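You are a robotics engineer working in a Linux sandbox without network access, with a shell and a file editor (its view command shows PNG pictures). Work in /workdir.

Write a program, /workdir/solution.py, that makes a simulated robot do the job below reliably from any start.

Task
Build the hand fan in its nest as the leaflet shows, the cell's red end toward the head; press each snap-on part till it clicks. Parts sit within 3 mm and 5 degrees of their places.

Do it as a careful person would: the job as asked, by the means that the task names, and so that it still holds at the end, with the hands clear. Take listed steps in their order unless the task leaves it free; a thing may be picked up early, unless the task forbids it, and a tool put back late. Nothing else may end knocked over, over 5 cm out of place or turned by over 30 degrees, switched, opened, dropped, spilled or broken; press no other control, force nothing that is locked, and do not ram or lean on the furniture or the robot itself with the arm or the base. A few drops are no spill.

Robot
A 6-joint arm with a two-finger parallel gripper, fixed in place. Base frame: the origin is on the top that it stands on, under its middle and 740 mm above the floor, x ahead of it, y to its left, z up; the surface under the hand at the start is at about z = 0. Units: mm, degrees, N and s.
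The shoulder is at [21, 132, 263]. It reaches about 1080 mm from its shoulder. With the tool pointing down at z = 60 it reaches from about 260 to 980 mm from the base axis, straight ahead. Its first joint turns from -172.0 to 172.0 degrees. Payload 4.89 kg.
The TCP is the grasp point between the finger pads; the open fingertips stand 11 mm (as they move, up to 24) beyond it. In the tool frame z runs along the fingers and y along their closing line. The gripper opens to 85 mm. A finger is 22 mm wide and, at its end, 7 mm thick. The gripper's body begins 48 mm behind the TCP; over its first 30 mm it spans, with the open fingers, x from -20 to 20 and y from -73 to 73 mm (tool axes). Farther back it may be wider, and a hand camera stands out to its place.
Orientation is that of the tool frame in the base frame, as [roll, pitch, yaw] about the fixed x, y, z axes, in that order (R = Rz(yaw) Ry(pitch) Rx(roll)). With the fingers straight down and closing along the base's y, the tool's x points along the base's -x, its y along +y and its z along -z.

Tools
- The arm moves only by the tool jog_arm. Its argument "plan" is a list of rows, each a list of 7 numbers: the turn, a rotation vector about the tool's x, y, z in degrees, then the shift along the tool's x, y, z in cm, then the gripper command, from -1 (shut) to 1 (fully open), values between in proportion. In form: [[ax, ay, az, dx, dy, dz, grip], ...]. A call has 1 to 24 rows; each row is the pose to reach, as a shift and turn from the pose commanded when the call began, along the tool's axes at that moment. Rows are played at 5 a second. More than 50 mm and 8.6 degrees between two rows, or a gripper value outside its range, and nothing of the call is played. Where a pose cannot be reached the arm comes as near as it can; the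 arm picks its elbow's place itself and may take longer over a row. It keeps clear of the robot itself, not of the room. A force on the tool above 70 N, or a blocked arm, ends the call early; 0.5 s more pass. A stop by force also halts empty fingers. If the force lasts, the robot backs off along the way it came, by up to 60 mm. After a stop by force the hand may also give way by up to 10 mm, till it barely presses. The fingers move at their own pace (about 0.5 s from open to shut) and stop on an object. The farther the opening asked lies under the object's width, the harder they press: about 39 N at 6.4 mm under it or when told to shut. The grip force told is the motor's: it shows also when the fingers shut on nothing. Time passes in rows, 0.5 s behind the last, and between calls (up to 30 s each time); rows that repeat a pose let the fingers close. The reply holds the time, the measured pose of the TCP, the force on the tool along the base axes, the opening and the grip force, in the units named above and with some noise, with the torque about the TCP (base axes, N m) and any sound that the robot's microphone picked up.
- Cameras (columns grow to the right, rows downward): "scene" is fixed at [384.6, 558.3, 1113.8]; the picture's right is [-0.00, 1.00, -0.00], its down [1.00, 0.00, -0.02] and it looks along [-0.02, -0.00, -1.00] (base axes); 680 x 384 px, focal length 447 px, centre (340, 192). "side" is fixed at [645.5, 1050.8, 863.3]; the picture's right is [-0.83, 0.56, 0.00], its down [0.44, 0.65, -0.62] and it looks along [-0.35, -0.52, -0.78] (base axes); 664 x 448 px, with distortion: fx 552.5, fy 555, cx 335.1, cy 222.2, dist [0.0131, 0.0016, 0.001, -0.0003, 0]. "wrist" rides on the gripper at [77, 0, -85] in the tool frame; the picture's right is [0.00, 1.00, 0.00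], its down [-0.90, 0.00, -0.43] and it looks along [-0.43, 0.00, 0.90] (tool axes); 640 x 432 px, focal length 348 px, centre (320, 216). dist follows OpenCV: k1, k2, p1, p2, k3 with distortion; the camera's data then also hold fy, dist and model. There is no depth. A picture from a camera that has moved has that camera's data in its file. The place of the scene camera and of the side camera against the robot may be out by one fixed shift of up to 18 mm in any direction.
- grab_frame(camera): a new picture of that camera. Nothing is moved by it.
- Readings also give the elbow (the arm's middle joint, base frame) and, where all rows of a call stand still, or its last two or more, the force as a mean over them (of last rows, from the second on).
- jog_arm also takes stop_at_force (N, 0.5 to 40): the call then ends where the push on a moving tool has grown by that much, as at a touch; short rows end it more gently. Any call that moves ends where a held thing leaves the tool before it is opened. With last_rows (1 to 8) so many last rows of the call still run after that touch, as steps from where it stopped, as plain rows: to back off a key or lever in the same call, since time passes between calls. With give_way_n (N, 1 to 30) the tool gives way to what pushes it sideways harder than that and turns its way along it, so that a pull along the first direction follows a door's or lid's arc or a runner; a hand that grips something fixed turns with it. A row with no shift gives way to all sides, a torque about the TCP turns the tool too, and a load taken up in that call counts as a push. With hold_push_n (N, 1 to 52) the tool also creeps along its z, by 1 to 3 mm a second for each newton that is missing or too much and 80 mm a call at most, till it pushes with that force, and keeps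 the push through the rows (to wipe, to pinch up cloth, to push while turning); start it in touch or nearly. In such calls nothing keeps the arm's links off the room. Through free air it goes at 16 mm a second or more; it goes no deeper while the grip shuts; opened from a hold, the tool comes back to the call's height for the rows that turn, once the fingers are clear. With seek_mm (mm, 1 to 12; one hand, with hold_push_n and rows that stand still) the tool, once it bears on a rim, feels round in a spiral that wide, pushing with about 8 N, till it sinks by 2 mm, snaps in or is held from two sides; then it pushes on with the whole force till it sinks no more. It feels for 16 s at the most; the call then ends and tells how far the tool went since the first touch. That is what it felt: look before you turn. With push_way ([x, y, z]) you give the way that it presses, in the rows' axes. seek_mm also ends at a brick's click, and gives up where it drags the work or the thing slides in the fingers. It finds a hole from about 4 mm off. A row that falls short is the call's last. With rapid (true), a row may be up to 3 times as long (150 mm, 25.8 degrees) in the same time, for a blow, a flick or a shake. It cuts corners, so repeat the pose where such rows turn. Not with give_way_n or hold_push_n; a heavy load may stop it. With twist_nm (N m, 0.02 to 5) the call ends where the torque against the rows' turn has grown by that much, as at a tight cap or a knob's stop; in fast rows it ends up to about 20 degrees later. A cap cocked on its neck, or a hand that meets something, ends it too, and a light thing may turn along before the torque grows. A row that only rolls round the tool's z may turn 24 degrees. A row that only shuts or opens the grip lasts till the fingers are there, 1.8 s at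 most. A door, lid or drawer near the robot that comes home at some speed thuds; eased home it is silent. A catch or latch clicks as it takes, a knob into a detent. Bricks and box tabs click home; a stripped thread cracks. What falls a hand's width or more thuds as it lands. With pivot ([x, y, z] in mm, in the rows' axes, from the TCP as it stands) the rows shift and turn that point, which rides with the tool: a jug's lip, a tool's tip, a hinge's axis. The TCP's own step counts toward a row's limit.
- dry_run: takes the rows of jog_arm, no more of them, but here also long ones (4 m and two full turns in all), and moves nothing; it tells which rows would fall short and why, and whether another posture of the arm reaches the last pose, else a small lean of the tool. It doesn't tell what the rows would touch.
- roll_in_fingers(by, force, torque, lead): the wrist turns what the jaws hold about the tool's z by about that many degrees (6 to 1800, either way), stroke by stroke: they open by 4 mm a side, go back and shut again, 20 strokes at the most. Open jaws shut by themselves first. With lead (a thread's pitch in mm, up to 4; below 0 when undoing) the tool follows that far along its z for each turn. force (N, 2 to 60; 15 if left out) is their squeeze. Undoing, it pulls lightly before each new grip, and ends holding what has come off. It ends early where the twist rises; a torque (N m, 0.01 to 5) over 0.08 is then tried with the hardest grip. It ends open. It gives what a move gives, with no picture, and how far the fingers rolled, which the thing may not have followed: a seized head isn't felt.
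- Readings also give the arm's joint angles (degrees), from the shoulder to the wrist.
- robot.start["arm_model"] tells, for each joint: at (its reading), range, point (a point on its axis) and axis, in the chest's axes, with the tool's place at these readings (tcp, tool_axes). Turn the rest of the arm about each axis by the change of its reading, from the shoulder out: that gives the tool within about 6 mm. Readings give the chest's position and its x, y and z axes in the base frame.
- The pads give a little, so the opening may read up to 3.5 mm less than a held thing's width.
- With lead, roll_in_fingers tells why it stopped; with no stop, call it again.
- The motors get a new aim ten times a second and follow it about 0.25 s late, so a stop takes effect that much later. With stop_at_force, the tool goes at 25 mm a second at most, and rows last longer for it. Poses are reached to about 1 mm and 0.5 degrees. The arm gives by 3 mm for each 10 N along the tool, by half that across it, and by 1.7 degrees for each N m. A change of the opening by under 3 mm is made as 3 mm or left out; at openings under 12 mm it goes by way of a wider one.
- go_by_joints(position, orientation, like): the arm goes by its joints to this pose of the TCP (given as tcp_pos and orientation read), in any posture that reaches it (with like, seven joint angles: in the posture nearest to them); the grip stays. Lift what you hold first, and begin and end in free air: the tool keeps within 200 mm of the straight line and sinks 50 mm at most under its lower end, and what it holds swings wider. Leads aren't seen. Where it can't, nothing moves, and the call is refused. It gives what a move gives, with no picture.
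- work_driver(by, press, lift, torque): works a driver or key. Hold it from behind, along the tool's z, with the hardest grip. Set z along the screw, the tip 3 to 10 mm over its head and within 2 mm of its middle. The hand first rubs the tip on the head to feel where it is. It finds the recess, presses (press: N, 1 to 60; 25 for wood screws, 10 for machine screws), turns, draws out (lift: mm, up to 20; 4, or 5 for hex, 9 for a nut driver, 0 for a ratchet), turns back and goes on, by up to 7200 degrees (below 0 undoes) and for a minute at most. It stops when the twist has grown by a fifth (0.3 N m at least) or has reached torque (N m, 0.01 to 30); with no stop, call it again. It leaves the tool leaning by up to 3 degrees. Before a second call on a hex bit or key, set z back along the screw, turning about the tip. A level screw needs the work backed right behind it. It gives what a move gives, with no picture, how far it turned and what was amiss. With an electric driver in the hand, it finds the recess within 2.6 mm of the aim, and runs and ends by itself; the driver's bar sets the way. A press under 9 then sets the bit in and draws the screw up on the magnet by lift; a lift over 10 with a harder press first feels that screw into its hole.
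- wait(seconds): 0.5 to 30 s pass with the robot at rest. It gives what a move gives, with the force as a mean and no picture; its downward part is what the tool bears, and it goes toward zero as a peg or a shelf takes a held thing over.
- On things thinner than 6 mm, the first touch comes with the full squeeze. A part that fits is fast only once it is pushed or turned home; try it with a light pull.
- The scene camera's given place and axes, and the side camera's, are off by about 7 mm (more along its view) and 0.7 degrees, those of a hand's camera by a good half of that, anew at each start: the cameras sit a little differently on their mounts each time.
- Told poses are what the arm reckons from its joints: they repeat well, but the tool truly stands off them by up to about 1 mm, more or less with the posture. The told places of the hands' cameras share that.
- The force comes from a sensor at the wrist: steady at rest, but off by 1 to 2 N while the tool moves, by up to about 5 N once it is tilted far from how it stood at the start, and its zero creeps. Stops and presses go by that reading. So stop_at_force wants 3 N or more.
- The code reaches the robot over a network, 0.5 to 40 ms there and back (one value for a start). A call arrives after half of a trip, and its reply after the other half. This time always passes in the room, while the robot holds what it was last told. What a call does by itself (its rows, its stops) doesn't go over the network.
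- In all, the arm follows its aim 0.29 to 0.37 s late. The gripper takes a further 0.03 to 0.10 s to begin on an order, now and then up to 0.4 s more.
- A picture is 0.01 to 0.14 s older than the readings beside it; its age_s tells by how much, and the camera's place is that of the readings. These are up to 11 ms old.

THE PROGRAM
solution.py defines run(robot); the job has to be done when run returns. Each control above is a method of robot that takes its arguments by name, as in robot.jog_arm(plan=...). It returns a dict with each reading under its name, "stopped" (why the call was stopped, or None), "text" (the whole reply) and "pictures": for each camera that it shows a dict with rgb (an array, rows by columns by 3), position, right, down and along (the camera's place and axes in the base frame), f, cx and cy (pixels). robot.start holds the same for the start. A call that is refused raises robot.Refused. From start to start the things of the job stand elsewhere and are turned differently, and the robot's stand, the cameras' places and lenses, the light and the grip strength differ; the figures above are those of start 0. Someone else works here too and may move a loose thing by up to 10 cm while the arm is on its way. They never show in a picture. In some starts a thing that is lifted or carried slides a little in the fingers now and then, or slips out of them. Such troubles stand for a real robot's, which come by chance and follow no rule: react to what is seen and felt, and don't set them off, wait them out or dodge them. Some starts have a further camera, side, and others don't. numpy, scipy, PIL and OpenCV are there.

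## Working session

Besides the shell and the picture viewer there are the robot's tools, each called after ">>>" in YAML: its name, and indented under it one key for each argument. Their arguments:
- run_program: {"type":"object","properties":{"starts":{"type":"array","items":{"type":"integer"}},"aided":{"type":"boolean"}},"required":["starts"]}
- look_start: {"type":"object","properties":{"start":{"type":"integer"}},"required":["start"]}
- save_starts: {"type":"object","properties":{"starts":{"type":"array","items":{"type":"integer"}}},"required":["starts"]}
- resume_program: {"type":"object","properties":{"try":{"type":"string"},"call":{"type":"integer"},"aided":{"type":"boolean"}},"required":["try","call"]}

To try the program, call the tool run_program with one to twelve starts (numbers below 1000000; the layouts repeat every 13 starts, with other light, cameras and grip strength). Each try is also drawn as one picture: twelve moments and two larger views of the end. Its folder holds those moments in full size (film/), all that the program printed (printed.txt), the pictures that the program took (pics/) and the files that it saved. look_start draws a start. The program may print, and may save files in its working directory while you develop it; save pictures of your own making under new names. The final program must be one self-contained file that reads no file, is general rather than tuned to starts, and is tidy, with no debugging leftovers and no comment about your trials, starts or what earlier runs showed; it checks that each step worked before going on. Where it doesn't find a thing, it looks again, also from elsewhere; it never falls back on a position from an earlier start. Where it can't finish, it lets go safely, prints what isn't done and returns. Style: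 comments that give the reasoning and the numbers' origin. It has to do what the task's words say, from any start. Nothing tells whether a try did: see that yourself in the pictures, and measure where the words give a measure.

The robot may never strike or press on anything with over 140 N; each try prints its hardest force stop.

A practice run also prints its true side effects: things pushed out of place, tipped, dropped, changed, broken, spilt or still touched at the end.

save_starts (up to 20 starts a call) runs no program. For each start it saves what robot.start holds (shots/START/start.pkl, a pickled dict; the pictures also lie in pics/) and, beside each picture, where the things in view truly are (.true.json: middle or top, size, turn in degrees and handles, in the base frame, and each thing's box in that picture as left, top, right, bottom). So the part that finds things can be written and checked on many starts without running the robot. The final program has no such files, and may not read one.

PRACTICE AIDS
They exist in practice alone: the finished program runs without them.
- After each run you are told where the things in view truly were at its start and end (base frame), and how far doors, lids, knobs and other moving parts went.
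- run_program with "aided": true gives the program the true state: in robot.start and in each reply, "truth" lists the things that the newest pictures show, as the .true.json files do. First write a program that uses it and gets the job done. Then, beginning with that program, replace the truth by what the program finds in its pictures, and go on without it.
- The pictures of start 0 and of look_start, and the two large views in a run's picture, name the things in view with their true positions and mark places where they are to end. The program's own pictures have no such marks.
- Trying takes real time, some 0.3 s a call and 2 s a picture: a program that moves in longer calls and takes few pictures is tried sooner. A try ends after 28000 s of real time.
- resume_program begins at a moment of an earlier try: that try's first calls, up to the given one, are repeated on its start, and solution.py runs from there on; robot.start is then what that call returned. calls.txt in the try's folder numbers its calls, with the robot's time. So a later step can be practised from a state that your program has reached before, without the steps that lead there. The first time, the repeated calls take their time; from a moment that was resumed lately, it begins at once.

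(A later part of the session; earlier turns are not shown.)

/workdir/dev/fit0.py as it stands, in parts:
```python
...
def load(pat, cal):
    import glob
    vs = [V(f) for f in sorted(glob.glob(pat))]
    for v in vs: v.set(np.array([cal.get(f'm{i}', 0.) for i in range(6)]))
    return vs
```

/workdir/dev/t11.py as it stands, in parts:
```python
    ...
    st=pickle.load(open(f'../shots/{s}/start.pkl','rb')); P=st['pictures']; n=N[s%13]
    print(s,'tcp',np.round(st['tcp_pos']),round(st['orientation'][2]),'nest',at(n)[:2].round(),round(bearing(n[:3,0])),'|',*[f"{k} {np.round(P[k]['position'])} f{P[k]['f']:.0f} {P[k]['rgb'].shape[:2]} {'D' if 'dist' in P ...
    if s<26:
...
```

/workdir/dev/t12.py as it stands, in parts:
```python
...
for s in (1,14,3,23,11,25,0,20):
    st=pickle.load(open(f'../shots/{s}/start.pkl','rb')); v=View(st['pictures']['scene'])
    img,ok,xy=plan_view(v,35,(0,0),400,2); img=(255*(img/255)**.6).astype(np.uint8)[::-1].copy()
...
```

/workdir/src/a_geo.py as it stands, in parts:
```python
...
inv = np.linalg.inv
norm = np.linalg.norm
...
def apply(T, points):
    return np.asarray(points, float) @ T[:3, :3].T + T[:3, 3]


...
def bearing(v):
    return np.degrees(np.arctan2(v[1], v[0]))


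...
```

```bash
cd /workdir; for i in 8 9 10 11 12 13 15 16; do echo "--- e$i"; cat dev/e$i.py; done; cat dev/mj.py dev/mc.py
```

```text
--- e8
def fetch(a,name,T,g_of,w,D):
    r=bearing(at(T)-[60,0,0])
    for lean in range(0,50,2):
        G=g_of(r,lean)
        if a.linkage.margin(G)>1: break
    print('lean',lean,at(G)); a.opening=w+18
    go(a,shift(z=40)@G); look(a,name+'_tilt'); a.move(G,10); say(a,'at',T); a.grip(w-10); say(a,'closed',T); look(a,name+'_tilt')
    a.move(shift(z=20)@G); look(a,name+'_tilt')
    D=D@G
    a.move(shift(z=20)@D); a.move(shift(z=4)@D);a.move(shift(z=-2)@D,2,stop_at_force=3); say(a,'set',T); a.grip(w+18); a.move(shift(z=50)@a.goal)
def run(robot):
    a=Arm(robot); S=N12@shift(z=12.2)
    T=coarse(a,'rotor')
    fetch(a,'rotor',T,lambda r,lean: flat(at(T),r,0)@shift(z=9)@turn(Y,lean)@shift(-5,0,reach_of_tips(22)+1)@DOWN,22,shift(130,60,0))
    name='rotor'; held=pick(a,name,coarse(a,name),180)
    W,S,held=hover(a,name,held,S,180,22); F=lower(a,name,W,S,held,12); press(a,F); S=leave(a,name,S,PARTS[name][2]+12)
--- e9
def run(robot):
    a=Arm(robot); S=N12@shift(z=12.2); a.opening=10
    F=S@inv(shift(0,0,-33.9)); say(a,'start',F)
    a.move(shift(z=-10)@a.goal,1.5,stop_at_force=4); say(a,'touch',F)
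    seek(a,F)
    a.goal=a.pose
    r=robot.jog_arm(plan=[[0,0,0,0,0,0,a.opening/42.5-1]]*2); a.reading=r; say(a,'still',F)
    r=robot.jog_arm(plan=[[0,0,0,0,0,-1.0,a.opening/42.5-1]]*2); a.reading=r; say(a,'up10',F)
    a.goal=a.pose
    a.grip(34); say(a,'open',F); a.move(shift(z=45)@a.goal,20); v=look(a,'after'); S=shell_fit(v,S)
    t=truth(a,'rotor'); print('   truth',t and (apply(inv(S),t['centre']),t['yaw']-bearing(S[:3,0]),t['tilt']))
--- e10
LYING=shift(z=5.4)@turn(Y,4.5)@turn(Z,180)@turn(Y,-90)@shift(z=-10)
def see_board(a,F,yaw=0):
    go(a,F@turn(Z,yaw)@shift(-20,0,75)@DOWN); v=look(a,'board')
    T=search(v,BOARD,[F@turn(Z,d)@LYING for d in (-4,0,4)],6,.5)[0]
    T,s=refine([v],BOARD,T,(3,3,.5,.5,1,3),frame=T@inv(LYING)); show(v,BOARD,T)
    F2=T@inv(LYING); print('board',desc(F2),'sup %.2f'%s); return flat(at(F2),bearing(F2[:3,0]))
def run(robot):
    a=Arm(robot); a.opening=45
    t=truth(a,'board'); F=flat(t['centre'],t['yaw']+270)
    F=see_board(a,F,180); g=shift(z=1.2+reach_of_tips(26))@DOWN@turn(Z,180)
    a.move(shift(z=10)@F@g); a.move(F@g,10); say(a,'at',F); a.grip(18); say(a,'closed',F)
    a.move(shift(z=20)@a.goal); look(a,'board_up')
    F=flat((450,-330),-150)
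    go(a,shift(z=10)@F@g,90); a.move(F@g,3); say(a,'down',F); a.grip(45); a.move(shift(z=40)@a.goal)
    F=see_board(a,F,0)
    th=40; G=F@shift(8,0,1.0)@turn(Y,th)@shift(-11,0,reach_of_tips(26))@DOWN
    print('margin',a.linkage.margin(G),a.linkage.solve(G))
    a.opening=40; go(a,shift(z=25)@G,90); look(a,'lean'); a.move(G,6); say(a,'at',F); look(a,'lean'); robot.grab_frame(camera='side')
    a.grip(18); say(a,'closed',F); a.move(shift(z=25)@G,10); v=look(a,'lean_up')
    held=inv(G)@F@LYING
    T,s=refine([v],BOARD,v.hand@held,(1.5,.5,1.5,.3,3,1),(5,3,2,1.5),v.hand@shift(z=20)); show(v,BOARD,T); print('in hand',six_of(inv(held)@inv(v.hand)@T),s)
    H=flat((638,-340),-32); P=H@shift(-26,0,6.2)@turn(Z,-90)
    W=P@inv(held); print('margin',a.linkage.margin(W),a.linkage.solve(W))
    go(a,shift(z=14)@W,110); v=look(a,'slot'); robot.grab_frame(camera='side')
    T,s=refine([v],BOARD,v.hand@held,(1.5,.5,1.5,.3,3,1),(5,3,2,1.5),v.hand@shift(z=20)); show(v,BOARD,T); print('in hand',six_of(inv(held)@inv(v.hand)@T),s)
    H=search(v,HOLDER,[H],4,.5)[0]; H,s=refine([v],HOLDER,H,(2,2,.5,0,0,2)); show(v,HOLDER,H); print('holder',desc(H),s)
--- e11
LYING=shift(z=5.4)@turn(Y,4.5)@turn(Z,180)@turn(Y,-90)@shift(z=-10)
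def run(robot):
    a=Arm(robot); a.opening=18; S=N12@shift(z=12.2)
    held=inv(shift(8,0,1.0)@turn(Y,40)@shift(-11,0,reach_of_tips(26))@DOWN)@LYING
    v=look(a,'slot'); H=flat((638,-340),-32)
    T,s=refine([v],BOARD,v.hand@held,(1.5,.5,.1,.3,1,1),(5,3,2,1.5)); show(v,BOARD,T); print('in hand',six_of(inv(held)@inv(v.hand)@T),s)
    H,s=refine([v],HOLDER,H,(2,2,.5,0,0,2)); show(v,HOLDER,H); print('holder',desc(H),s)
    P=H@shift(-26,0,6.2)@turn(Z,-90); print('board in slot frame',six_of(inv(P)@T))
    D=at(P)-at(T); F=P@inv(shift(*(at(T)-at(a.pose))@P[:3,:3]))
    a.move(pose(D+10.5*Z)@a.goal); say(a,'above',F); v=look(a,'slot'); print('board in slot frame',six_of(inv(P)@v.hand@held))
    a.move(shift(z=-13)@a.goal,1.5,stop_at_force=3); say(a,'touch',F); look(a,'slot')
    a.grip(36); say(a,'open',F); look(a,'slot'); a.move(a.goal@shift(z=-40),15); v=look(a,'slot')
    T,s=refine([v],BOARD,P,(1.5,2,.5,1,5,2),(5,3,2,1.5)); show(v,BOARD,T); print('standing',six_of(inv(P)@T),s)
    for yaw in (0,180):
        g=shift(-5,0,13.5+reach_of_tips(26))@DOWN@turn(Z,yaw); print(yaw,a.linkage.margin(T@g),a.linkage.margin(S@shift(-54,0,14)@g))
    for yaw in (0,180):
        g=shift(-5,0,13.5+reach_of_tips(26))@DOWN@turn(Z,yaw)
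        go(a,shift(z=25)@P@g,110); v=look(a,'stand')
        T,s=refine([v],BOARD,P,(1.5,2,.3,1,5,2),(5,3,2,1.5)); show(v,BOARD,T); print('standing',six_of(inv(P)@T),s)
    G=flat(at(T),bearing(T[:3,0]),6.2)@g
    a.move(G,10); say(a,'at',T); a.grip(18); say(a,'closed',T); look(a,'regrasp'); a.move(shift(z=20)@G,10); say(a,'up',T); v=look(a,'regrasp')
    held=inv(g); T,s=refine([v],BOARD,v.hand@held,(1.5,.5,.2,.3,5,1),(5,3,2,1.5)); show(v,BOARD,T); print('in hand',six_of(inv(held)@inv(v.hand)@T),s)
    held=inv(v.hand)@T
    go(a,S@shift(-53.9,0,33)@inv(held),130); v=look(a,'hover')
    T,s=refine([v],BOARD,v.hand@held,(1.5,.5,.2,.3,2,1),(5,3,2,1.5)); show(v,BOARD,T); print('in hand',six_of(inv(held)@inv(v.hand)@T),s)
    S=shell_fit(v,S); print('board in shell',six_of(inv(S)@T))
--- e12
def run(robot):
    a=Arm(robot); a.opening=18; S=N12@shift(z=12.2)
    v=look(a,'hover'); S=shell_fit(v,S); T=S@nudge(np.array([-53.02,1.1,33.31,.49,.16,-.31]))
    F=S@inv(shift(*(at(T)-at(a.pose))@S[:3,:3]))
    a.move(pose(apply(S,[-53.9,0,29])-at(T))@a.goal); say(a,'above',F); look(a,'above')
    a.move(shift(z=-20)@a.goal,1.5,stop_at_force=4); say(a,'touch',F); look(a,'touch')
    press(a,F,40); look(a,'pressed')
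    S=leave(a,'board',S,34)
--- e13
def run(robot):
    a=Arm(robot); a.opening=40; S=N12@shift(z=12.2)
    name='cell'; PARTS[name]=(CELL,grasp(0,-2,18),18.2,shift(-96.7,0,22),False)
    held=pick(a,name,coarse(a,name),180)
    W,S,held=hover(a,name,held,S,180,16); F=lower(a,name,W,S,held,12); look(a,'touch')
    a.grip(26); say(a,'open',F); look(a,'open'); a.move(shift(z=30)@a.goal,20); v=look(a,'dropped'); t=truth(a,name); print('truth',apply(inv(S),t['centre']),t['tilt'])
    a.grip(0); F=S@shift(z=reach_of_tips(0))
    a.move(S@shift(-96.7,0,42+reach_of_tips(0))@DOWN@turn(Z,180)); say(a,'over',F)
    a.move(shift(z=-20)@a.goal,1.5,stop_at_force=4); say(a,'touch',F)
    press(a,F,45); S=leave(a,name,S,0)
--- e15
def run(robot):
    a=Arm(robot); a.opening=40; S=N12@shift(z=12.2); a.linkage.limits[2][0]=10
    name='knob'; PARTS[name]=(KNOB,grasp(0,2.5,16),16.2,shift(-71,0,37),True)
    T=coarse(a,name); r=bearing(at(T)-[60,0,0])
    G=flat(at(T),r+180)@shift(z=2)@turn(Y,10)@shift(-2,0,reach_of_tips(16)+1.5)@DOWN@turn(Z,180); print(a.linkage.margin(G),a.linkage.margin(shift(z=60)@G))
    go(a,shift(z=40)@G,100); v=look(a,'far'); T2,s=refine([v],KNOB,search(v,KNOB,[T],4,.5)[0],(3,3,.1,0,0,0)); show(v,KNOB,T2); print(desc(T2),s); G=pose(at(T2)-at(T))@G
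    a.move(G,10); say(a,'at',T); a.grip(6); say(a,'closed',T); a.move(shift(z=20)@G); D=shift(-100,50,0)@G
    a.move(shift(z=20)@D); a.move(shift(z=3)@D); a.move(shift(z=-2)@D,2,stop_at_force=3); a.grip(36); a.move(shift(z=50)@a.goal)
    held=pick(a,name,coarse(a,name),180)
    W,S,held=hover(a,name,held,S,180,18); F=lower(a,name,W,S,held,12); look(a,'touch')
    seek(a,F,3,35); a.goal=a.pose; look(a,'pressed'); S=leave(a,name,S,28)
    name='loop'; T=coarse(a,name)
    for lean in range(0,56,2):
        G=T@shift(-5,0,5)@turn(Y,lean)@shift(-8,0,reach_of_tips(34)+3)@DOWN
        if a.linkage.margin(G)>1: break
    print('lean',lean,at(G),a.linkage.solve(G)); a.opening=54
    go(a,shift(z=40)@G); v=look(a,name+'_tilt'); T2,s=refine([v],TAIL,search(v,TAIL,[T],4,.5)[0],(3,3,.1,0,0,3)); show(v,TAIL,T2); print(desc(T2),s); G=T2@inv(T)@G
    a.move(G,10); say(a,'at',T); a.grip(24); say(a,'closed',T); look(a,name+'_tilt')
    a.move(shift(z=20)@G); D=shift(150,-130,0)@G
    a.move(shift(z=20)@D); a.move(shift(z=4)@D);a.move(shift(z=-2)@D,2,stop_at_force=3); say(a,'set',T); a.grip(54); a.move(shift(z=50)@a.goal)
    PARTS[name]=(TAIL,grasp(-12,4,34),34,shift(-135.6,0,11),False)
    held=pick(a,name,coarse(a,name),180)
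    W,S,held=hover(a,name,held,S,180,32)
--- e16
def run(robot):
    global SHELL
    SHELL=COVERED
    a=Arm(robot); a.opening=24; S=N12@shift(z=12.2); name='loop'
    G=shift(z=-20)@a.goal; D=shift(380,-280,0)@turn(Z,-40)@shift(-G[0,3],-G[1,3])@G
    go(a,shift(z=4)@D,55); a.move(shift(z=-2)@D,2,stop_at_force=3); a.grip(54); a.move(shift(z=50)@a.goal)
    PARTS[name]=(TAIL,grasp(-12,4,34),34,shift(-135.6,0,11),False)
    held=pick(a,name,coarse(a,name),180)
    W,S,held=hover(a,name,held,S,180,32)
    F=lower(a,name,W,S,held,16); look(a,'touch')
    press(a,F,40); look(a,'pressed'); S=leave(a,name,S,48)
import sys,cv2,numpy as np,glob
# usage: mj.py cols scale files... -> dev/m1.png
cols=int(sys.argv[1]); sc=float(sys.argv[2]); ims=[]
for f in sys.argv[3:]:
    if f.endswith('pkl'):
        import pickle; im=cv2.resize(pickle.load(open(f,'rb'))['pictures']['wrist']['rgb'][:,:,::-1],None,fx=2,fy=2)
    else: im=cv2.imread(f)
    im=cv2.resize(im,None,fx=sc/2,fy=sc/2,interpolation=cv2.INTER_AREA); cv2.putText(im,f.split('/')[-1][:-4],(5,15),0,.5,(0,255,255)); ims.append(im)
while len(ims)%cols: ims.append(np.zeros_like(ims[0]))
cv2.imwrite('/workdir/dev/m1.png',np.vstack([np.hstack(ims[i:i+cols]) for i in range(0,len(ims),cols)]))
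import sys,cv2,numpy as np,pickle
# usage: mc.py cols scale x0 y0 x1 y1 files... (crop in 640x432 px) -> dev/m1.png
cols=int(sys.argv[1]); sc=float(sys.argv[2]); x0,y0,x1,y1=map(int,sys.argv[3:7]); ims=[]
for f in sys.argv[7:]:
    im=cv2.resize(pickle.load(open(f,'rb'))['pictures']['wrist']['rgb'][:,:,::-1],None,fx=2,fy=2,interpolation=cv2.INTER_CUBIC) if f.endswith('pkl') else cv2.imread(f)
    if im.shape[1]==640: im=cv2.resize(im,None,fx=2,fy=2,interpolation=cv2.INTER_CUBIC)
    im=cv2.resize(im[2*y0:2*y1,2*x0:2*x1],None,fx=sc/2,fy=sc/2,interpolation=cv2.INTER_CUBIC if sc>2 else cv2.INTER_AREA); cv2.putText(im,f.split('/')[-1][:-4],(5,15),0,.5,(0,255,255)); ims.append(im)
while len(ims)%cols: ims.append(np.zeros_like(ims[0]))
cv2.imwrite('/workdir/dev/m1.png',np.vstack([np.hstack(ims[i:i+cols]) for i in range(0,len(ims),cols)]))
```

View /workdir/start0/pics/000_scene.png

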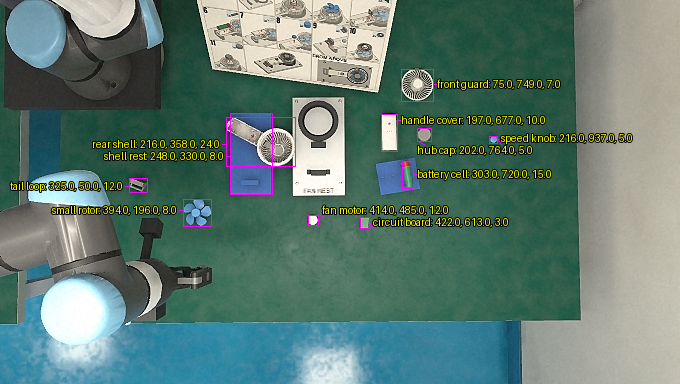

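View /workdir/start0/pics/000_side.png

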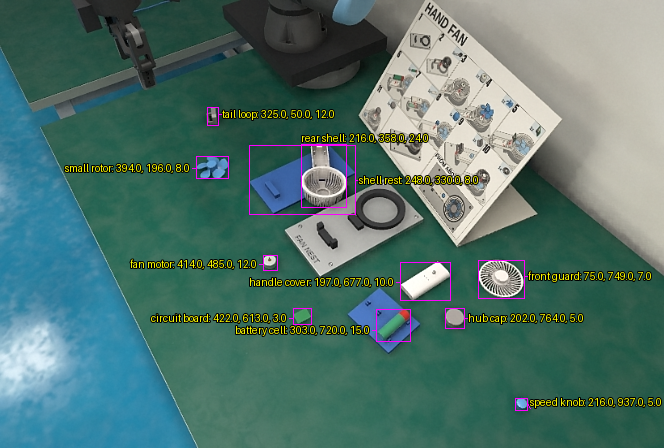

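```bash
cd /workdir; ls runs; ls runs/022_start12 | head -50; cat shots/0/pics/*scene*.true.json | python3 -c "
import json,sys
d=json.load(sys.stdin)
for t in (d['things'] if isinstance(d,dict) else d): print(t)
"
```

```text
002_start2
003_start2
004_start2
005_start12
005_start6
006_start12
006_start4
007_start12
008_start12
009_start12
010_start12
011_start12
012_start12
013_start12
014_start12
015_start12
016_start12
017_start12
018_start12
019_start12
020_start12
021_start12
022_start12
023_start12
024_start12
026_start12
001_guard_before.jpg
001_guard_before.pkl
002_guard_lifted.jpg
002_guard_lifted.pkl
003_guard_hover.jpg
003_guard_hover.pkl
004_touch.pkl
005_pressed.pkl
006_guard_after.jpg
006_guard_after.pkl
007_cap_before.jpg
007_cap_before.pkl
008_cap_lifted.jpg
008_cap_lifted.pkl
009_cap_hover.jpg
009_cap_hover.pkl
010_touch.pkl
011_pressed.pkl
012_cap_after.jpg
012_cap_after.pkl
calls.txt
film
film.png
pics
printed.txt
solution.py
{'name': 'rear shell', 'centre': [216.0, 358.0, 24.0], 'size': [89.0, 184.0, 42.0], 'yaw': -29.0, 'tilt': 6, 'foot_top_z': [-7.0, 55.0], 'box': [226, 117, 295, 166]}
{'name': 'circuit board', 'centre': [422.0, 613.0, 3.0], 'size': [26.0, 6.0, 20.0], 'yaw': 177.0, 'tilt': 95, 'foot_top_z': [-1.0, 7.0], 'box': [360, 217, 369, 228]}
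{'name': 'fan motor', 'centre': [414.0, 485.0, 12.0], 'size': [24.0, 24.0, 24.0], 'yaw': 98.0, 'tilt': 0, 'foot_top_z': [0.0, 24.0], 'box': [308, 215, 318, 225]}
{'name': 'small rotor', 'centre': [394.0, 196.0, 8.0], 'size': [68.0, 66.0, 16.0], 'yaw': 158.0, 'tilt': 0, 'foot_top_z': [0.0, 16.0], 'box': [183, 199, 211, 226]}
{'name': 'battery cell', 'centre': [303.0, 720.0, 15.0], 'size': [18.0, 65.0, 18.0], 'yaw': 99.0, 'tilt': 9, 'foot_top_z': [5.0, 26.0], 'box': [402, 161, 413, 188]}
{'name': 'handle cover', 'centre': [197.0, 677.0, 10.0], 'size': [36.0, 88.0, 20.0], 'yaw': 91.0, 'tilt': 0, 'foot_top_z': [0.0, 20.0], 'box': [381, 114, 397, 151]}
{'name': 'speed knob', 'centre': [216.0, 937.0, 5.0], 'size': [16.0, 16.0, 10.0], 'yaw': 101.0, 'tilt': 0, 'foot_top_z': [0.0, 10.0], 'box': [489, 136, 497, 143]}
{'name': 'tail loop', 'centre': [325.0, 50.0, 12.0], 'size': [34.0, 23.0, 24.0], 'yaw': 68.0, 'tilt': 0, 'foot_top_z': [0.0, 25.0], 'box': [129, 178, 147, 192]}
{'name': 'front guard', 'centre': [75.0, 749.0, 7.0], 'size': [80.0, 80.0, 13.0], 'yaw': 120.0, 'tilt': 0, 'foot_top_z': [0.0, 13.0], 'box': [401, 69, 433, 101]}
{'name': 'hub cap', 'centre': [202.0, 764.0, 5.0], 'size': [32.0, 32.0, 11.0], 'yaw': 63.0, 'tilt': 0, 'foot_top_z': [0.0, 11.0], 'box': [417, 128, 431, 141]}
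{'name': 'shell rest', 'centre': [248.0, 330.0, 8.0], 'size': [104.0, 202.0, 16.0], 'yaw': 90.0, 'tilt': 0, 'foot_top_z': [0.0, 17.0], 'box': [230, 113, 272, 194]}
```

```bash
cd /workdir; python3 - <<'E'
import cv2,pickle,numpy as np
ims=[]
for s in range(13,26):
    st=pickle.load(open(f'shots/{s}/start.pkl','rb')); im=st['pictures']['scene']['rgb'][:,:,::-1].copy()
    print(s,im.shape,st['pictures']['scene']['position'],st['pictures']['scene']['f'],list(st['pictures']),st['tcp_pos'],st['orientation'])
    im=cv2.resize(im,(640,int(640*im.shape[0]/im.shape[1])))[:400]; im=np.pad(im,((0,400-im.shape[0]),(0,0),(0,0)))
    cv2.putText(im,f'{s} ({s%13})',(5,20),0,.7,(0,255,255),2); ims.append(im)
while len(ims)%3: ims.append(ims[0]*0)
cv2.imwrite('dev/m1.png',np.vstack([np.hstack(ims[i:i+3]) for i in range(0,len(ims),3)]))
E
```

```text
13 (384, 680, 3) [ 275.5  519.8 1114.5] 386.4 ['scene', 'wrist', 'side'] [612.2, 252.2, 322.6] [180.0, 0.0, -179.9]
14 (384, 680, 3) [ 394.2 -429.9 1042.1] 442.7 ['scene', 'wrist', 'side'] [505.7, -7.5, 356.8] [-179.9, 0.0, -179.9]
15 (384, 680, 3) [ 636.4  558.  1086.8] 511.8 ['scene', 'wrist', 'side'] [616.3, 227.0, 336.6] [-180.0, 0.0, -180.0]
16 (384, 680, 3) [ 294.9 -487.6 1080. ] 474.8 ['scene', 'wrist', 'side'] [230.0, -486.4, 254.5] [-180.0, 0.0, -180.0]
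17 (384, 680, 3) [ 375.   500.7 1059.5] 481.3 ['scene', 'wrist', 'side'] [420.0, 332.4, 279.7] [-180.0, -0.1, 180.0]
18 (384, 680, 3) [ 412.7  709.6 1030.9] 408.6 ['scene', 'wrist', 'side'] [282.7, 484.6, 356.0] [-180.0, 0.0, 179.9]
19 (384, 680, 3) [649.4 702.7 983.5] 414.5 ['scene', 'wrist', 'side'] [395.0, 398.4, 338.6] [-180.0, 0.0, -179.9]
20 (384, 680, 3) [ 662.   640.4 1393.5] 493.9 ['scene', 'wrist', 'side'] [-184.6, 436.2, 312.7] [180.0, 0.0, -179.9]
21 (384, 680, 3) [ 603.  -595.2 1035.9] 527.5 ['scene', 'wrist', 'side'] [525.6, -272.4, 292.1] [180.0, 0.0, -180.0]
22 (384, 680, 3) [ 599.3  -22.1 1022.8] 457.3 ['scene', 'wrist', 'side'] [422.1, -219.5, 266.5] [180.0, 0.0, 179.9]
23 (384, 680, 3) [ 670.6 -513.3  986.4] 510.7 ['scene', 'wrist', 'side'] [580.7, 75.5, 340.8] [-180.0, 0.0, -180.0]
24 (384, 680, 3) [284.1  32.7 995.7] 527.5 ['scene', 'wrist', 'side'] [490.6, -383.3, 309.4] [-180.0, 0.0, 179.9]
25 (384, 680, 3) [ 364.6 -432.8 1096.9] 397.1 ['scene', 'wrist', 'side'] [594.5, -30.8, 272.3] [-180.0, 0.0, -180.0]
```

View /workdir/dev/m1.png

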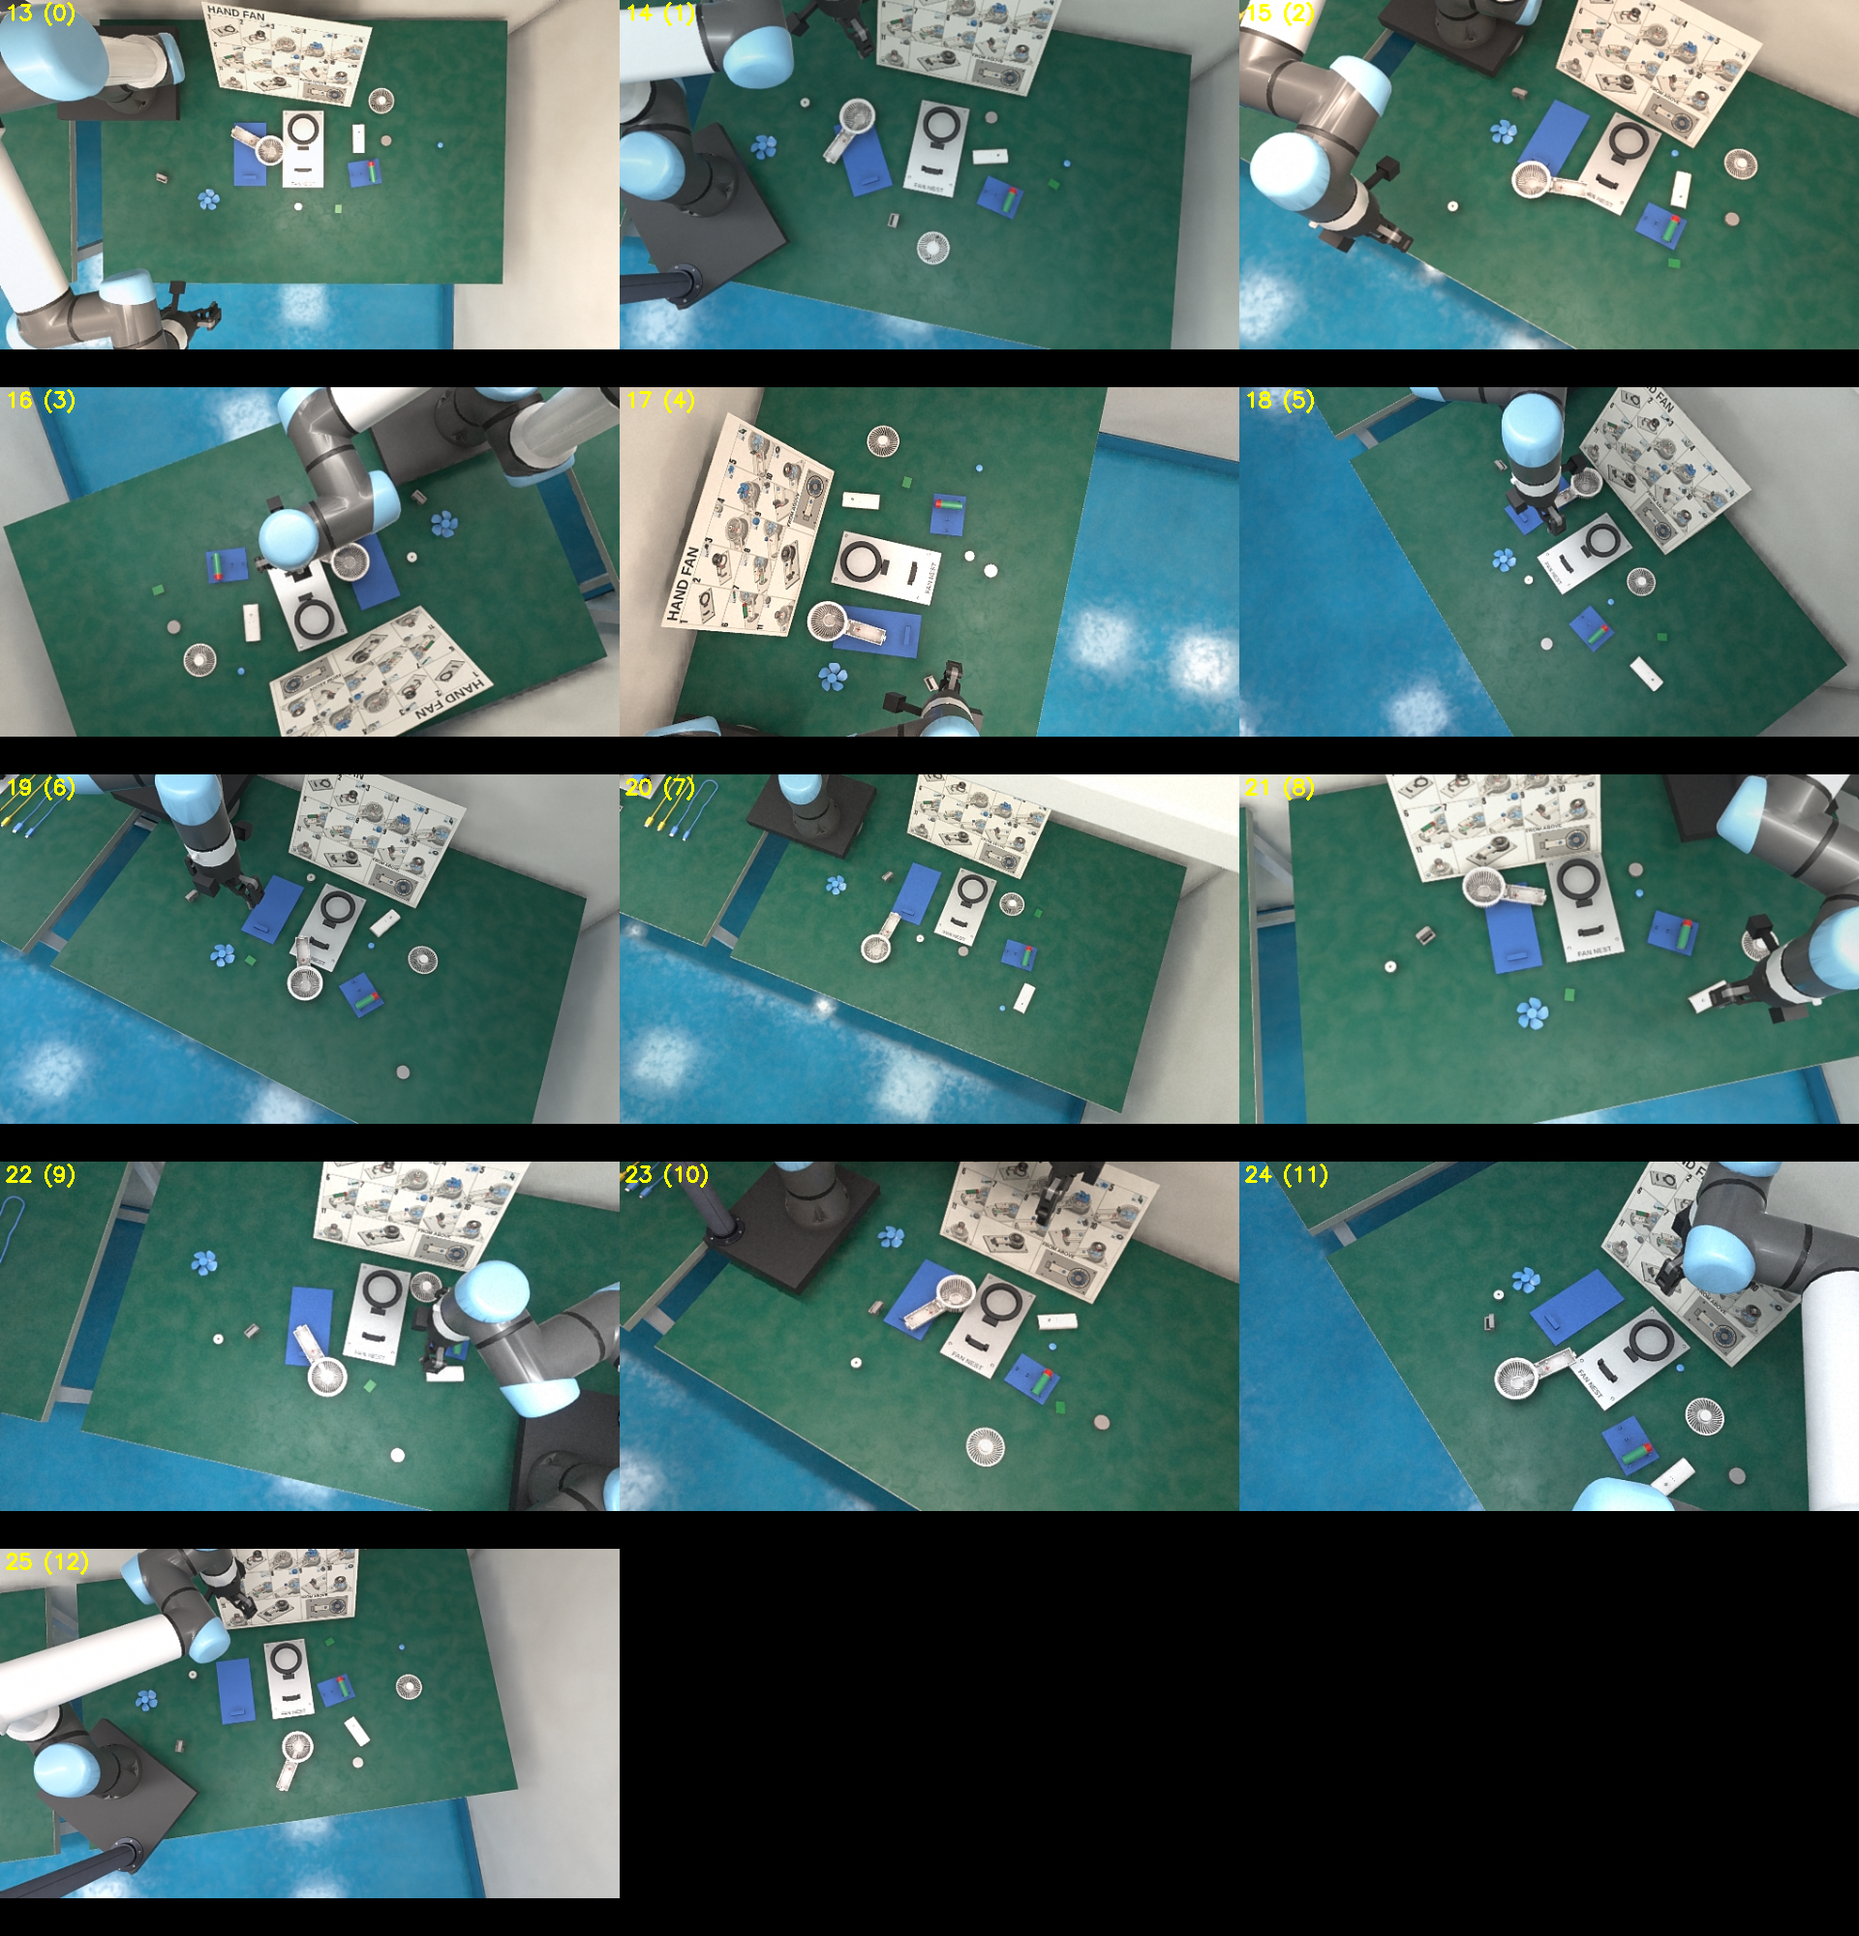

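```bash
cd /workdir; python3 - <<'E'
import cv2,pickle,numpy as np,glob
ims=[]
for s in (17,16,23):
    st=pickle.load(open(f'shots/{s}/start.pkl','rb')); ims.append(st['pictures']['wrist']['rgb'][:,:,::-1].copy())
for f in ['runs/022_start12/001_guard_before.jpg','runs/022_start12/009_cap_hover.jpg',glob.glob('runs/021_start12/*loop_hover.jpg')[0]]:
    ims.append(cv2.resize(cv2.imread(f),(640,432),interpolation=cv2.INTER_AREA))
cv2.imwrite('dev/m1.png',np.vstack([np.hstack(ims[i:i+3]) for i in range(0,len(ims),3)]))
E
cd dev; python3 - <<'E'
from dv import *
import json
N=pickle.load(open('nests.pkl','rb'))
for s in range(13):
    th={}
    for k in (s,s+13,s+26):
        for f in glob.glob(f'../shots/{k}/pics/*.true.json'):
            d=json.load(open(f))
            for t in (d['things'] if isinstance(d,dict) else d): th[t['name']]=t
    o=[]
    for n,t in th.items():
        p=np.array(t['centre'])-[60,0,0]; r=norm(p[:2]); j1=bearing(p)-np.degrees(np.arcsin(min(1,134/r)))
        o.append((j1,n.split()[-1],r))
    o.sort(); print(s,len(th),'base in nest',apply(inv(N[s]),[60,0,0])[:2].round(),' '.join(f'{n}:{j:.0f}/{r:.0f}' for j,n,r in o))
E
```

```text
0 11 base in nest [121. 500.] loop:-19/270 rotor:10/387 rest:40/380 motor:41/600 shell:46/391 board:49/712 cell:61/760 cover:67/691 cap:70/777 knob:72/950 guard:79/749
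1 12 base in nest [-275.  512.] guard:-63/550 loop:-61/437 cell:-46/726 rotor:-43/148 board:-41/845 rest:-39/361 knob:-37/886 cover:-37/688 shell:-30/348 cap:-28/718 leaflet:-10/727 motor:-7/308
2 13 base in nest [ 69. 500.] motor:9/462 rotor:19/276 loop:28/198 shell:39/463 rest:45/358 board:58/778 holder:60/696 cell:61/718 cover:69/677 cap:72/812 knob:74/617 guard:81/772 leaflet:88/469
3 13 base in nest [-326.  512.] cell:-92/686 loop:-92/194 board:-92/844 holder:-91/665 cap:-85/858 shell:-82/447 cover:-78/701 guard:-78/859 rest:-73/409 knob:-72/806 motor:-63/342 rotor:-61/241 leaflet:-53/666
4 11 base in nest [ 97. 544.] loop:25/457 rotor:40/288 cap:45/732 rest:47/438 motor:49/720 shell:54/410 cell:59/787 knob:60/907 board:68/787 cover:73/702 guard:75/862
5 13 base in nest [ 73. 532.] loop:14/254 rotor:39/545 rest:47/378 motor:48/608 cap:53/787 shell:62/385 holder:63/772 cell:64/793 knob:68/721 cover:71/933 board:76/866 guard:76/709 leaflet:93/497
6 13 base in nest [109. 564.] loop:2/293 rotor:25/495 board:34/535 rest:45/424 shell:47/629 cap:55/990 cell:56/801 holder:56/778 knob:65/704 motor:65/440 guard:70/840 cover:71/697 leaflet:86/554
7 13 base in nest [  5. 532.] rotor:-6/199 shell:34/438 loop:47/276 motor:48/508 rest:57/390 knob:57/846 cap:58/635 cover:62/876 holder:68/784 cell:69/807 guard:78/689 board:80/780 leaflet:97/519
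8 11 base in nest [ 130. -444.] cap:-95/332 shell:-92/629 loop:-87/828 knob:-85/359 motor:-84/922 rotor:-68/724 board:-67/638 holder:-65/381 cell:-62/376 cover:-44/484 guard:-37/344
9 13 base in nest [-378. -456.] cell:-72/369 holder:-69/384 guard:-66/529 leaflet:-64/719 cover:-63/322 knob:-61/479 board:-35/446 rest:-34/651 shell:-30/588 rotor:-29/973 loop:-26/768 cap:-22/332 motor:-21/832
10 13 base in nest [-11. 480.] motor:-65/388 loop:-59/270 guard:-37/680 rest:-33/324 shell:-30/374 rotor:-30/168 holder:-21/644 board:-21/729 cell:-21/667 cap:-18/815 knob:-13/643 cover:-7/628 leaflet:12/525
11 12 base in nest [-374. -436.] cap:-94/347 cover:-78/287 guard:-74/434 knob:-63/525 cell:-60/327 leaflet:-58/755 holder:-57/346 rest:-38/679 rotor:-28/776 shell:-28/541 motor:-23/755 loop:-20/701
12 13 base in nest [-277.  492.] loop:-80/161 shell:-65/486 cap:-62/685 cover:-54/696 guard:-44/892 holder:-42/671 cell:-42/694 knob:-36/921 rest:-33/397 board:-29/730 motor:-15/348 leaflet:-12/736 rotor:-7/223
```

View /workdir/dev/m1.png

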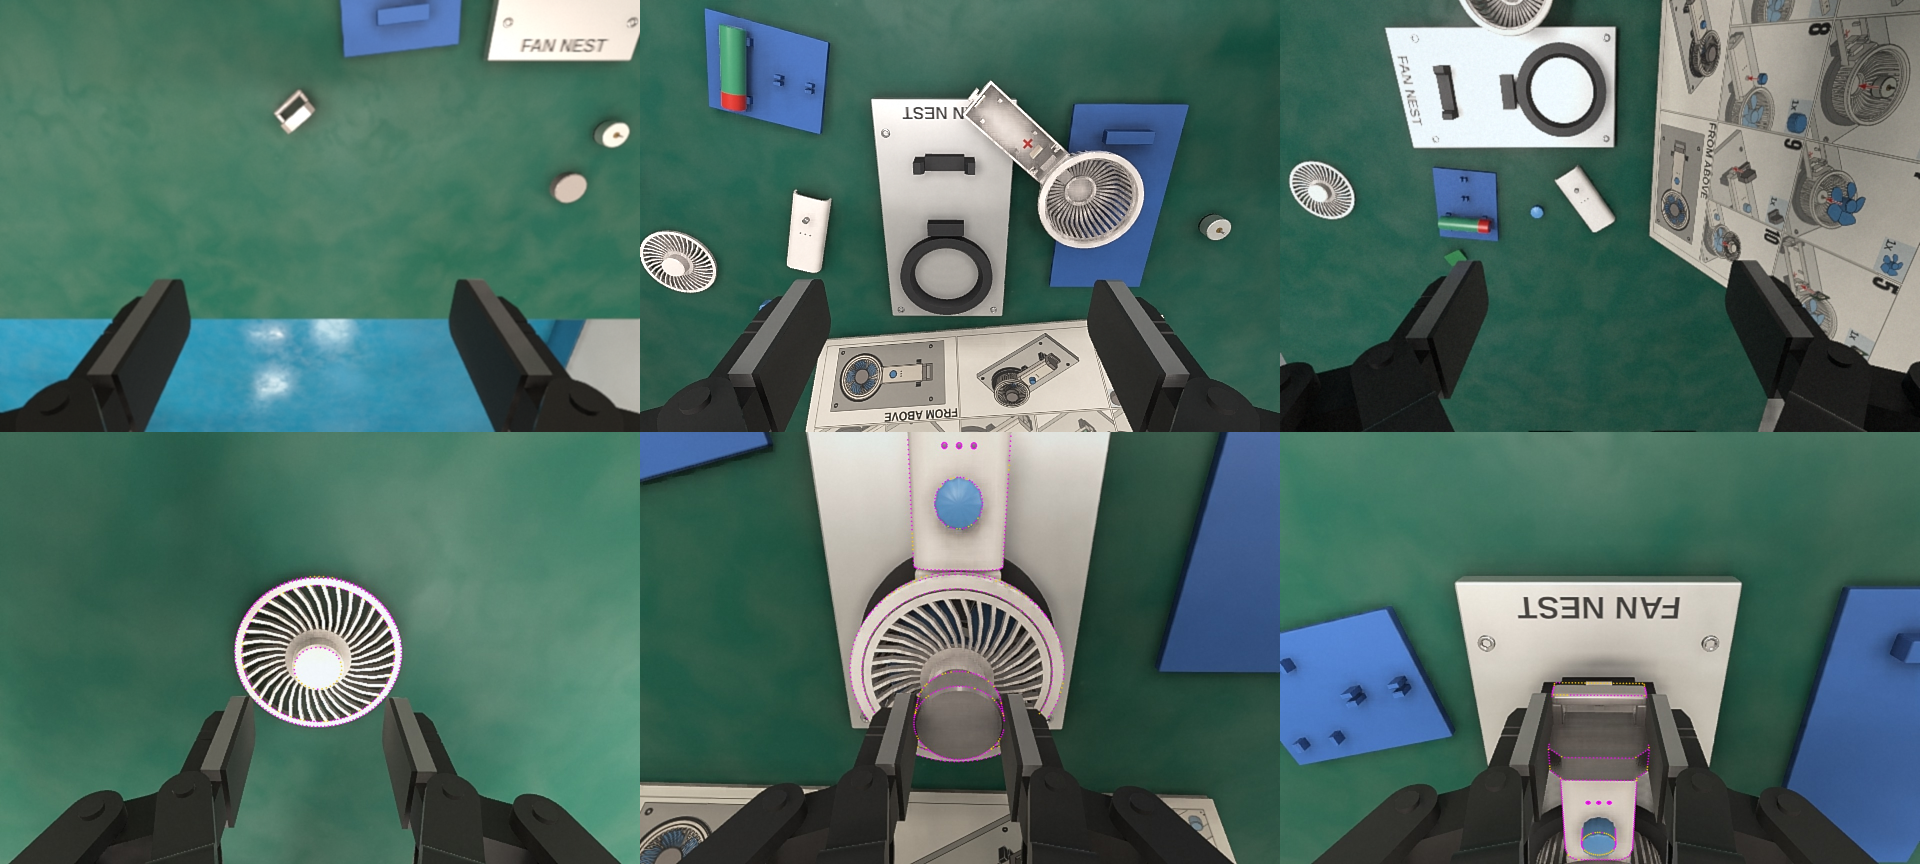

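```bash
cd /workdir; cat runs/026_start12/solution.py | sed -n '/^def run/,$p' | head -40; cat runs/026_start12/printed.txt | cut -c1-400 | tail -20; python3 - <<'E'
import pickle,json,glob
st=pickle.load(open('shots/0/start.pkl','rb')); print(st.keys()); print(st['arm_model']); print({k:(v if k!='rgb' else 0) for k,v in st['pictures']['wrist'].items()})
for s in range(33):
  for f in glob.glob(f'shots/{s}/pics/*scene*.true.json'):
    d=json.load(open(f))
    for t in (d['things'] if isinstance(d,dict) else d):
        if s in(1,2,3) and ('leaf' in t['name'] or 'rest' in t['name'] or 'holder' in t['name']): print(s,t)
E
```

```text
def run(robot):
    a=Arm(robot)
    a.move(shift(z=430-a.goal[2,3])@a.goal)
    for r in (450,700):
      for az in (-80,-90,-100,-110,-120,-130):
        T=flat(np.array([60,0,0])+r*heading(az),az+180,150)@DOWN
        P=a.linkage.swing(a.goal,T); P=P[::-1][::3][::-1]
        plan=[[*s[3:],*s[:3]/10,1] for s in (six_of(inv(a.goal)@Q) for Q in P)]
        print(r,az,a.linkage.solve(T)[0].round(),robot.dry_run(plan=np.array(plan).tolist())['text'].replace('\n',' | ')[:300])
450 -80 [-97.   9. 129. 138.  90. -17.] every row is in reach
450 -90 [-107.    9.  129.  138.   90.  -17.] every row is in reach
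450 -100 [-117.    9.  129.  138.   90.  -17.] would fall short: row 8 (row 8: the arm would meet the robot's body; short by 22.0 mm and 2.0 degrees; no clear posture reaches the last pose from here; it does with the tool turned by [3.0, 15.0, 0.0] degrees about the base axes)
450 -110 [-127.    9.  129.  138.   90.  -17.] would fall short: row 9 (row 9: the arm would meet the robot's body; short by 102.0 mm and 11.0 degrees; no clear posture reaches the last pose from here; it does with the tool turned by [10.0, 28.0, 0.0] degrees about the base axes)
450 -120 [-137.    9.  129.  138.   90.  -17.] would fall short: row 8, 9 (row 8: the arm would meet the robot's body; short by 60.0 mm and 7.0 degrees; no clear posture reaches the last pose from here; it does with the tool turned by [-15.0, -26.0, 0.0] degrees about the base axes)
450 -130 [-147.    9.  129.  138.   90.  -17.] would fall short: row 8, 9, 10 (row 8: the arm would meet the robot's body; short by 17.0 mm and 2.0 degrees; no clear posture reaches the last pose from here; it does with the tool turned by [1.0, -15.0, 0.0] degrees about the base axes)
700 -80 [-91.  37.  85. 122.  90. -11.] every row is in reach
700 -90 [-101.   37.   85.  122.   90.  -11.] every row is in reach
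700 -100 [-111.   37.   85.  122.   90.  -11.] every row is in reach
700 -110 [-121.   37.   85.  122.   90.  -11.] would fall short: row 12 (row 12: the arm would meet the robot's body; short by 104.0 mm and 7.0 degrees; no clear posture reaches the last pose from here; it does with the tool turned by [14.0, 6.0, 0.0] degrees about the base axes)
700 -120 [-131.   37.   85.  122.   90.  -11.] would fall short: row 11, 12 (row 11: the arm would meet the robot's body; short by 109.0 mm and 9.0 degrees; no clear posture reaches the last pose from here; it does with the tool turned by [29.0, 8.0, 0.0] degrees about the base axes)
700 -130 [-141.   37.   85.  122.   90.  -11.] would fall short: row 11, 12, 13 (row 11: the arm would meet the robot's body; short by 113.0 mm and 9.0 degrees; no clear posture reaches the last pose from here; it does with the tool turned by [23.0, -19.0, 0.0] degrees about the base axes)
dict_keys(['stopped', 'text', 'time', 'tcp_pos', 'orientation', 'wrist_force', 'ft_torque', 'finger_gap', 'grip_force', 'joint angles', 'elbow', 'chest position', 'chest axes', 'pictures', 'arm_model'])
{'at': [16.41, 1.72, 0.0, 103.17, 104.9, 89.99, 16.53], 'range': [[-170.0, 170.0], [-95.0, 112.0], [0.0, 0.0], [2.0, 164.0], [-66.0, 273.0], [-170.0, 170.0], [-175.0, 175.0]], 'point': [[60.0, 0.0, 0.0], [21.0, 132.4, 0.0], [21.0, 132.4, 0.0], [70.2, 10.3, 424.8], [433.6, 117.4, 324.2], [397.8, 239.2, 324.2], [493.7, 267.5, 224.2]], 'axis': [[0.0, 0.0, 1.0], [-0.2826, 0.9592, 0.0], [0.0, 0.0, 0.0], [-0.2826, 0.9592, 0.0], [0.2826, -0.9592, 0.0], [-0.9592, -0.2826, -0.0002], [0.0002, 0.0002, -1.0]], 'slides': [False, False, False, False, False, False, False], 'tcp': [493.7, 267.5, 82.1], 'tool_axes': [[-1.0, 0.002, -0.0002], [0.002, 1.0, 0.0002], [0.0002, 0.0002, -1.0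]]}
{'position': array([416.3, 267.9, 430.1]), 'right': array([ 2.4e-03,  1.0e+00, -4.0e-04]), 'down': array([ 0.9029, -0.002 ,  0.4299]), 'along': array([ 0.4299, -0.0013, -0.9029]), 'f': 347.6, 'cx': 320.0, 'cy': 216.0, 'age_s': 0.04, 'rgb': 0}
1 {'name': 'shell rest', 'centre': [404.0, -108.0, 8.0], 'size': [104.0, 202.0, 16.0], 'yaw': -15.0, 'tilt': 0, 'foot_top_z': [0.0, 17.0], 'box': [266, 137, 320, 205]}
2 {'name': 'shell rest', 'centre': [199.0, 330.0, 8.0], 'size': [104.0, 202.0, 16.0], 'yaw': 90.0, 'tilt': 0, 'foot_top_z': [0.0, 17.0], 'box': [301, 123, 377, 208]}
2 {'name': 'cell holder', 'centre': [280.0, 660.0, 7.0], 'size': [100.0, 80.0, 14.0], 'yaw': 90.0, 'tilt': 0, 'foot_top_z': [0.0, 14.0], 'box': [437, 233, 495, 286]}
2 {'name': 'hand fan leaflet', 'centre': [-62.0, 453.0, 133.0], 'size': [420.0, 193.0, 265.0], 'yaw': 84.0, 'tilt': 0, 'foot_top_z': [0.0, 265.0], 'box': [341, 0, 568, 172]}
3 {'name': 'hand fan leaflet', 'centre': [560.0, -440.0, 133.0], 'size': [420.0, 193.0, 265.0], 'yaw': -84.0, 'tilt': 0, 'foot_top_z': [0.0, 265.0], 'box': [271, 0, 461, 112]}
3 {'name': 'shell rest', 'centre': [301.0, -330.0, 8.0], 'size': [104.0, 202.0, 16.0], 'yaw': -90.0, 'tilt': 0, 'foot_top_z': [0.0, 17.0], 'box': [259, 103, 319, 184]}
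```

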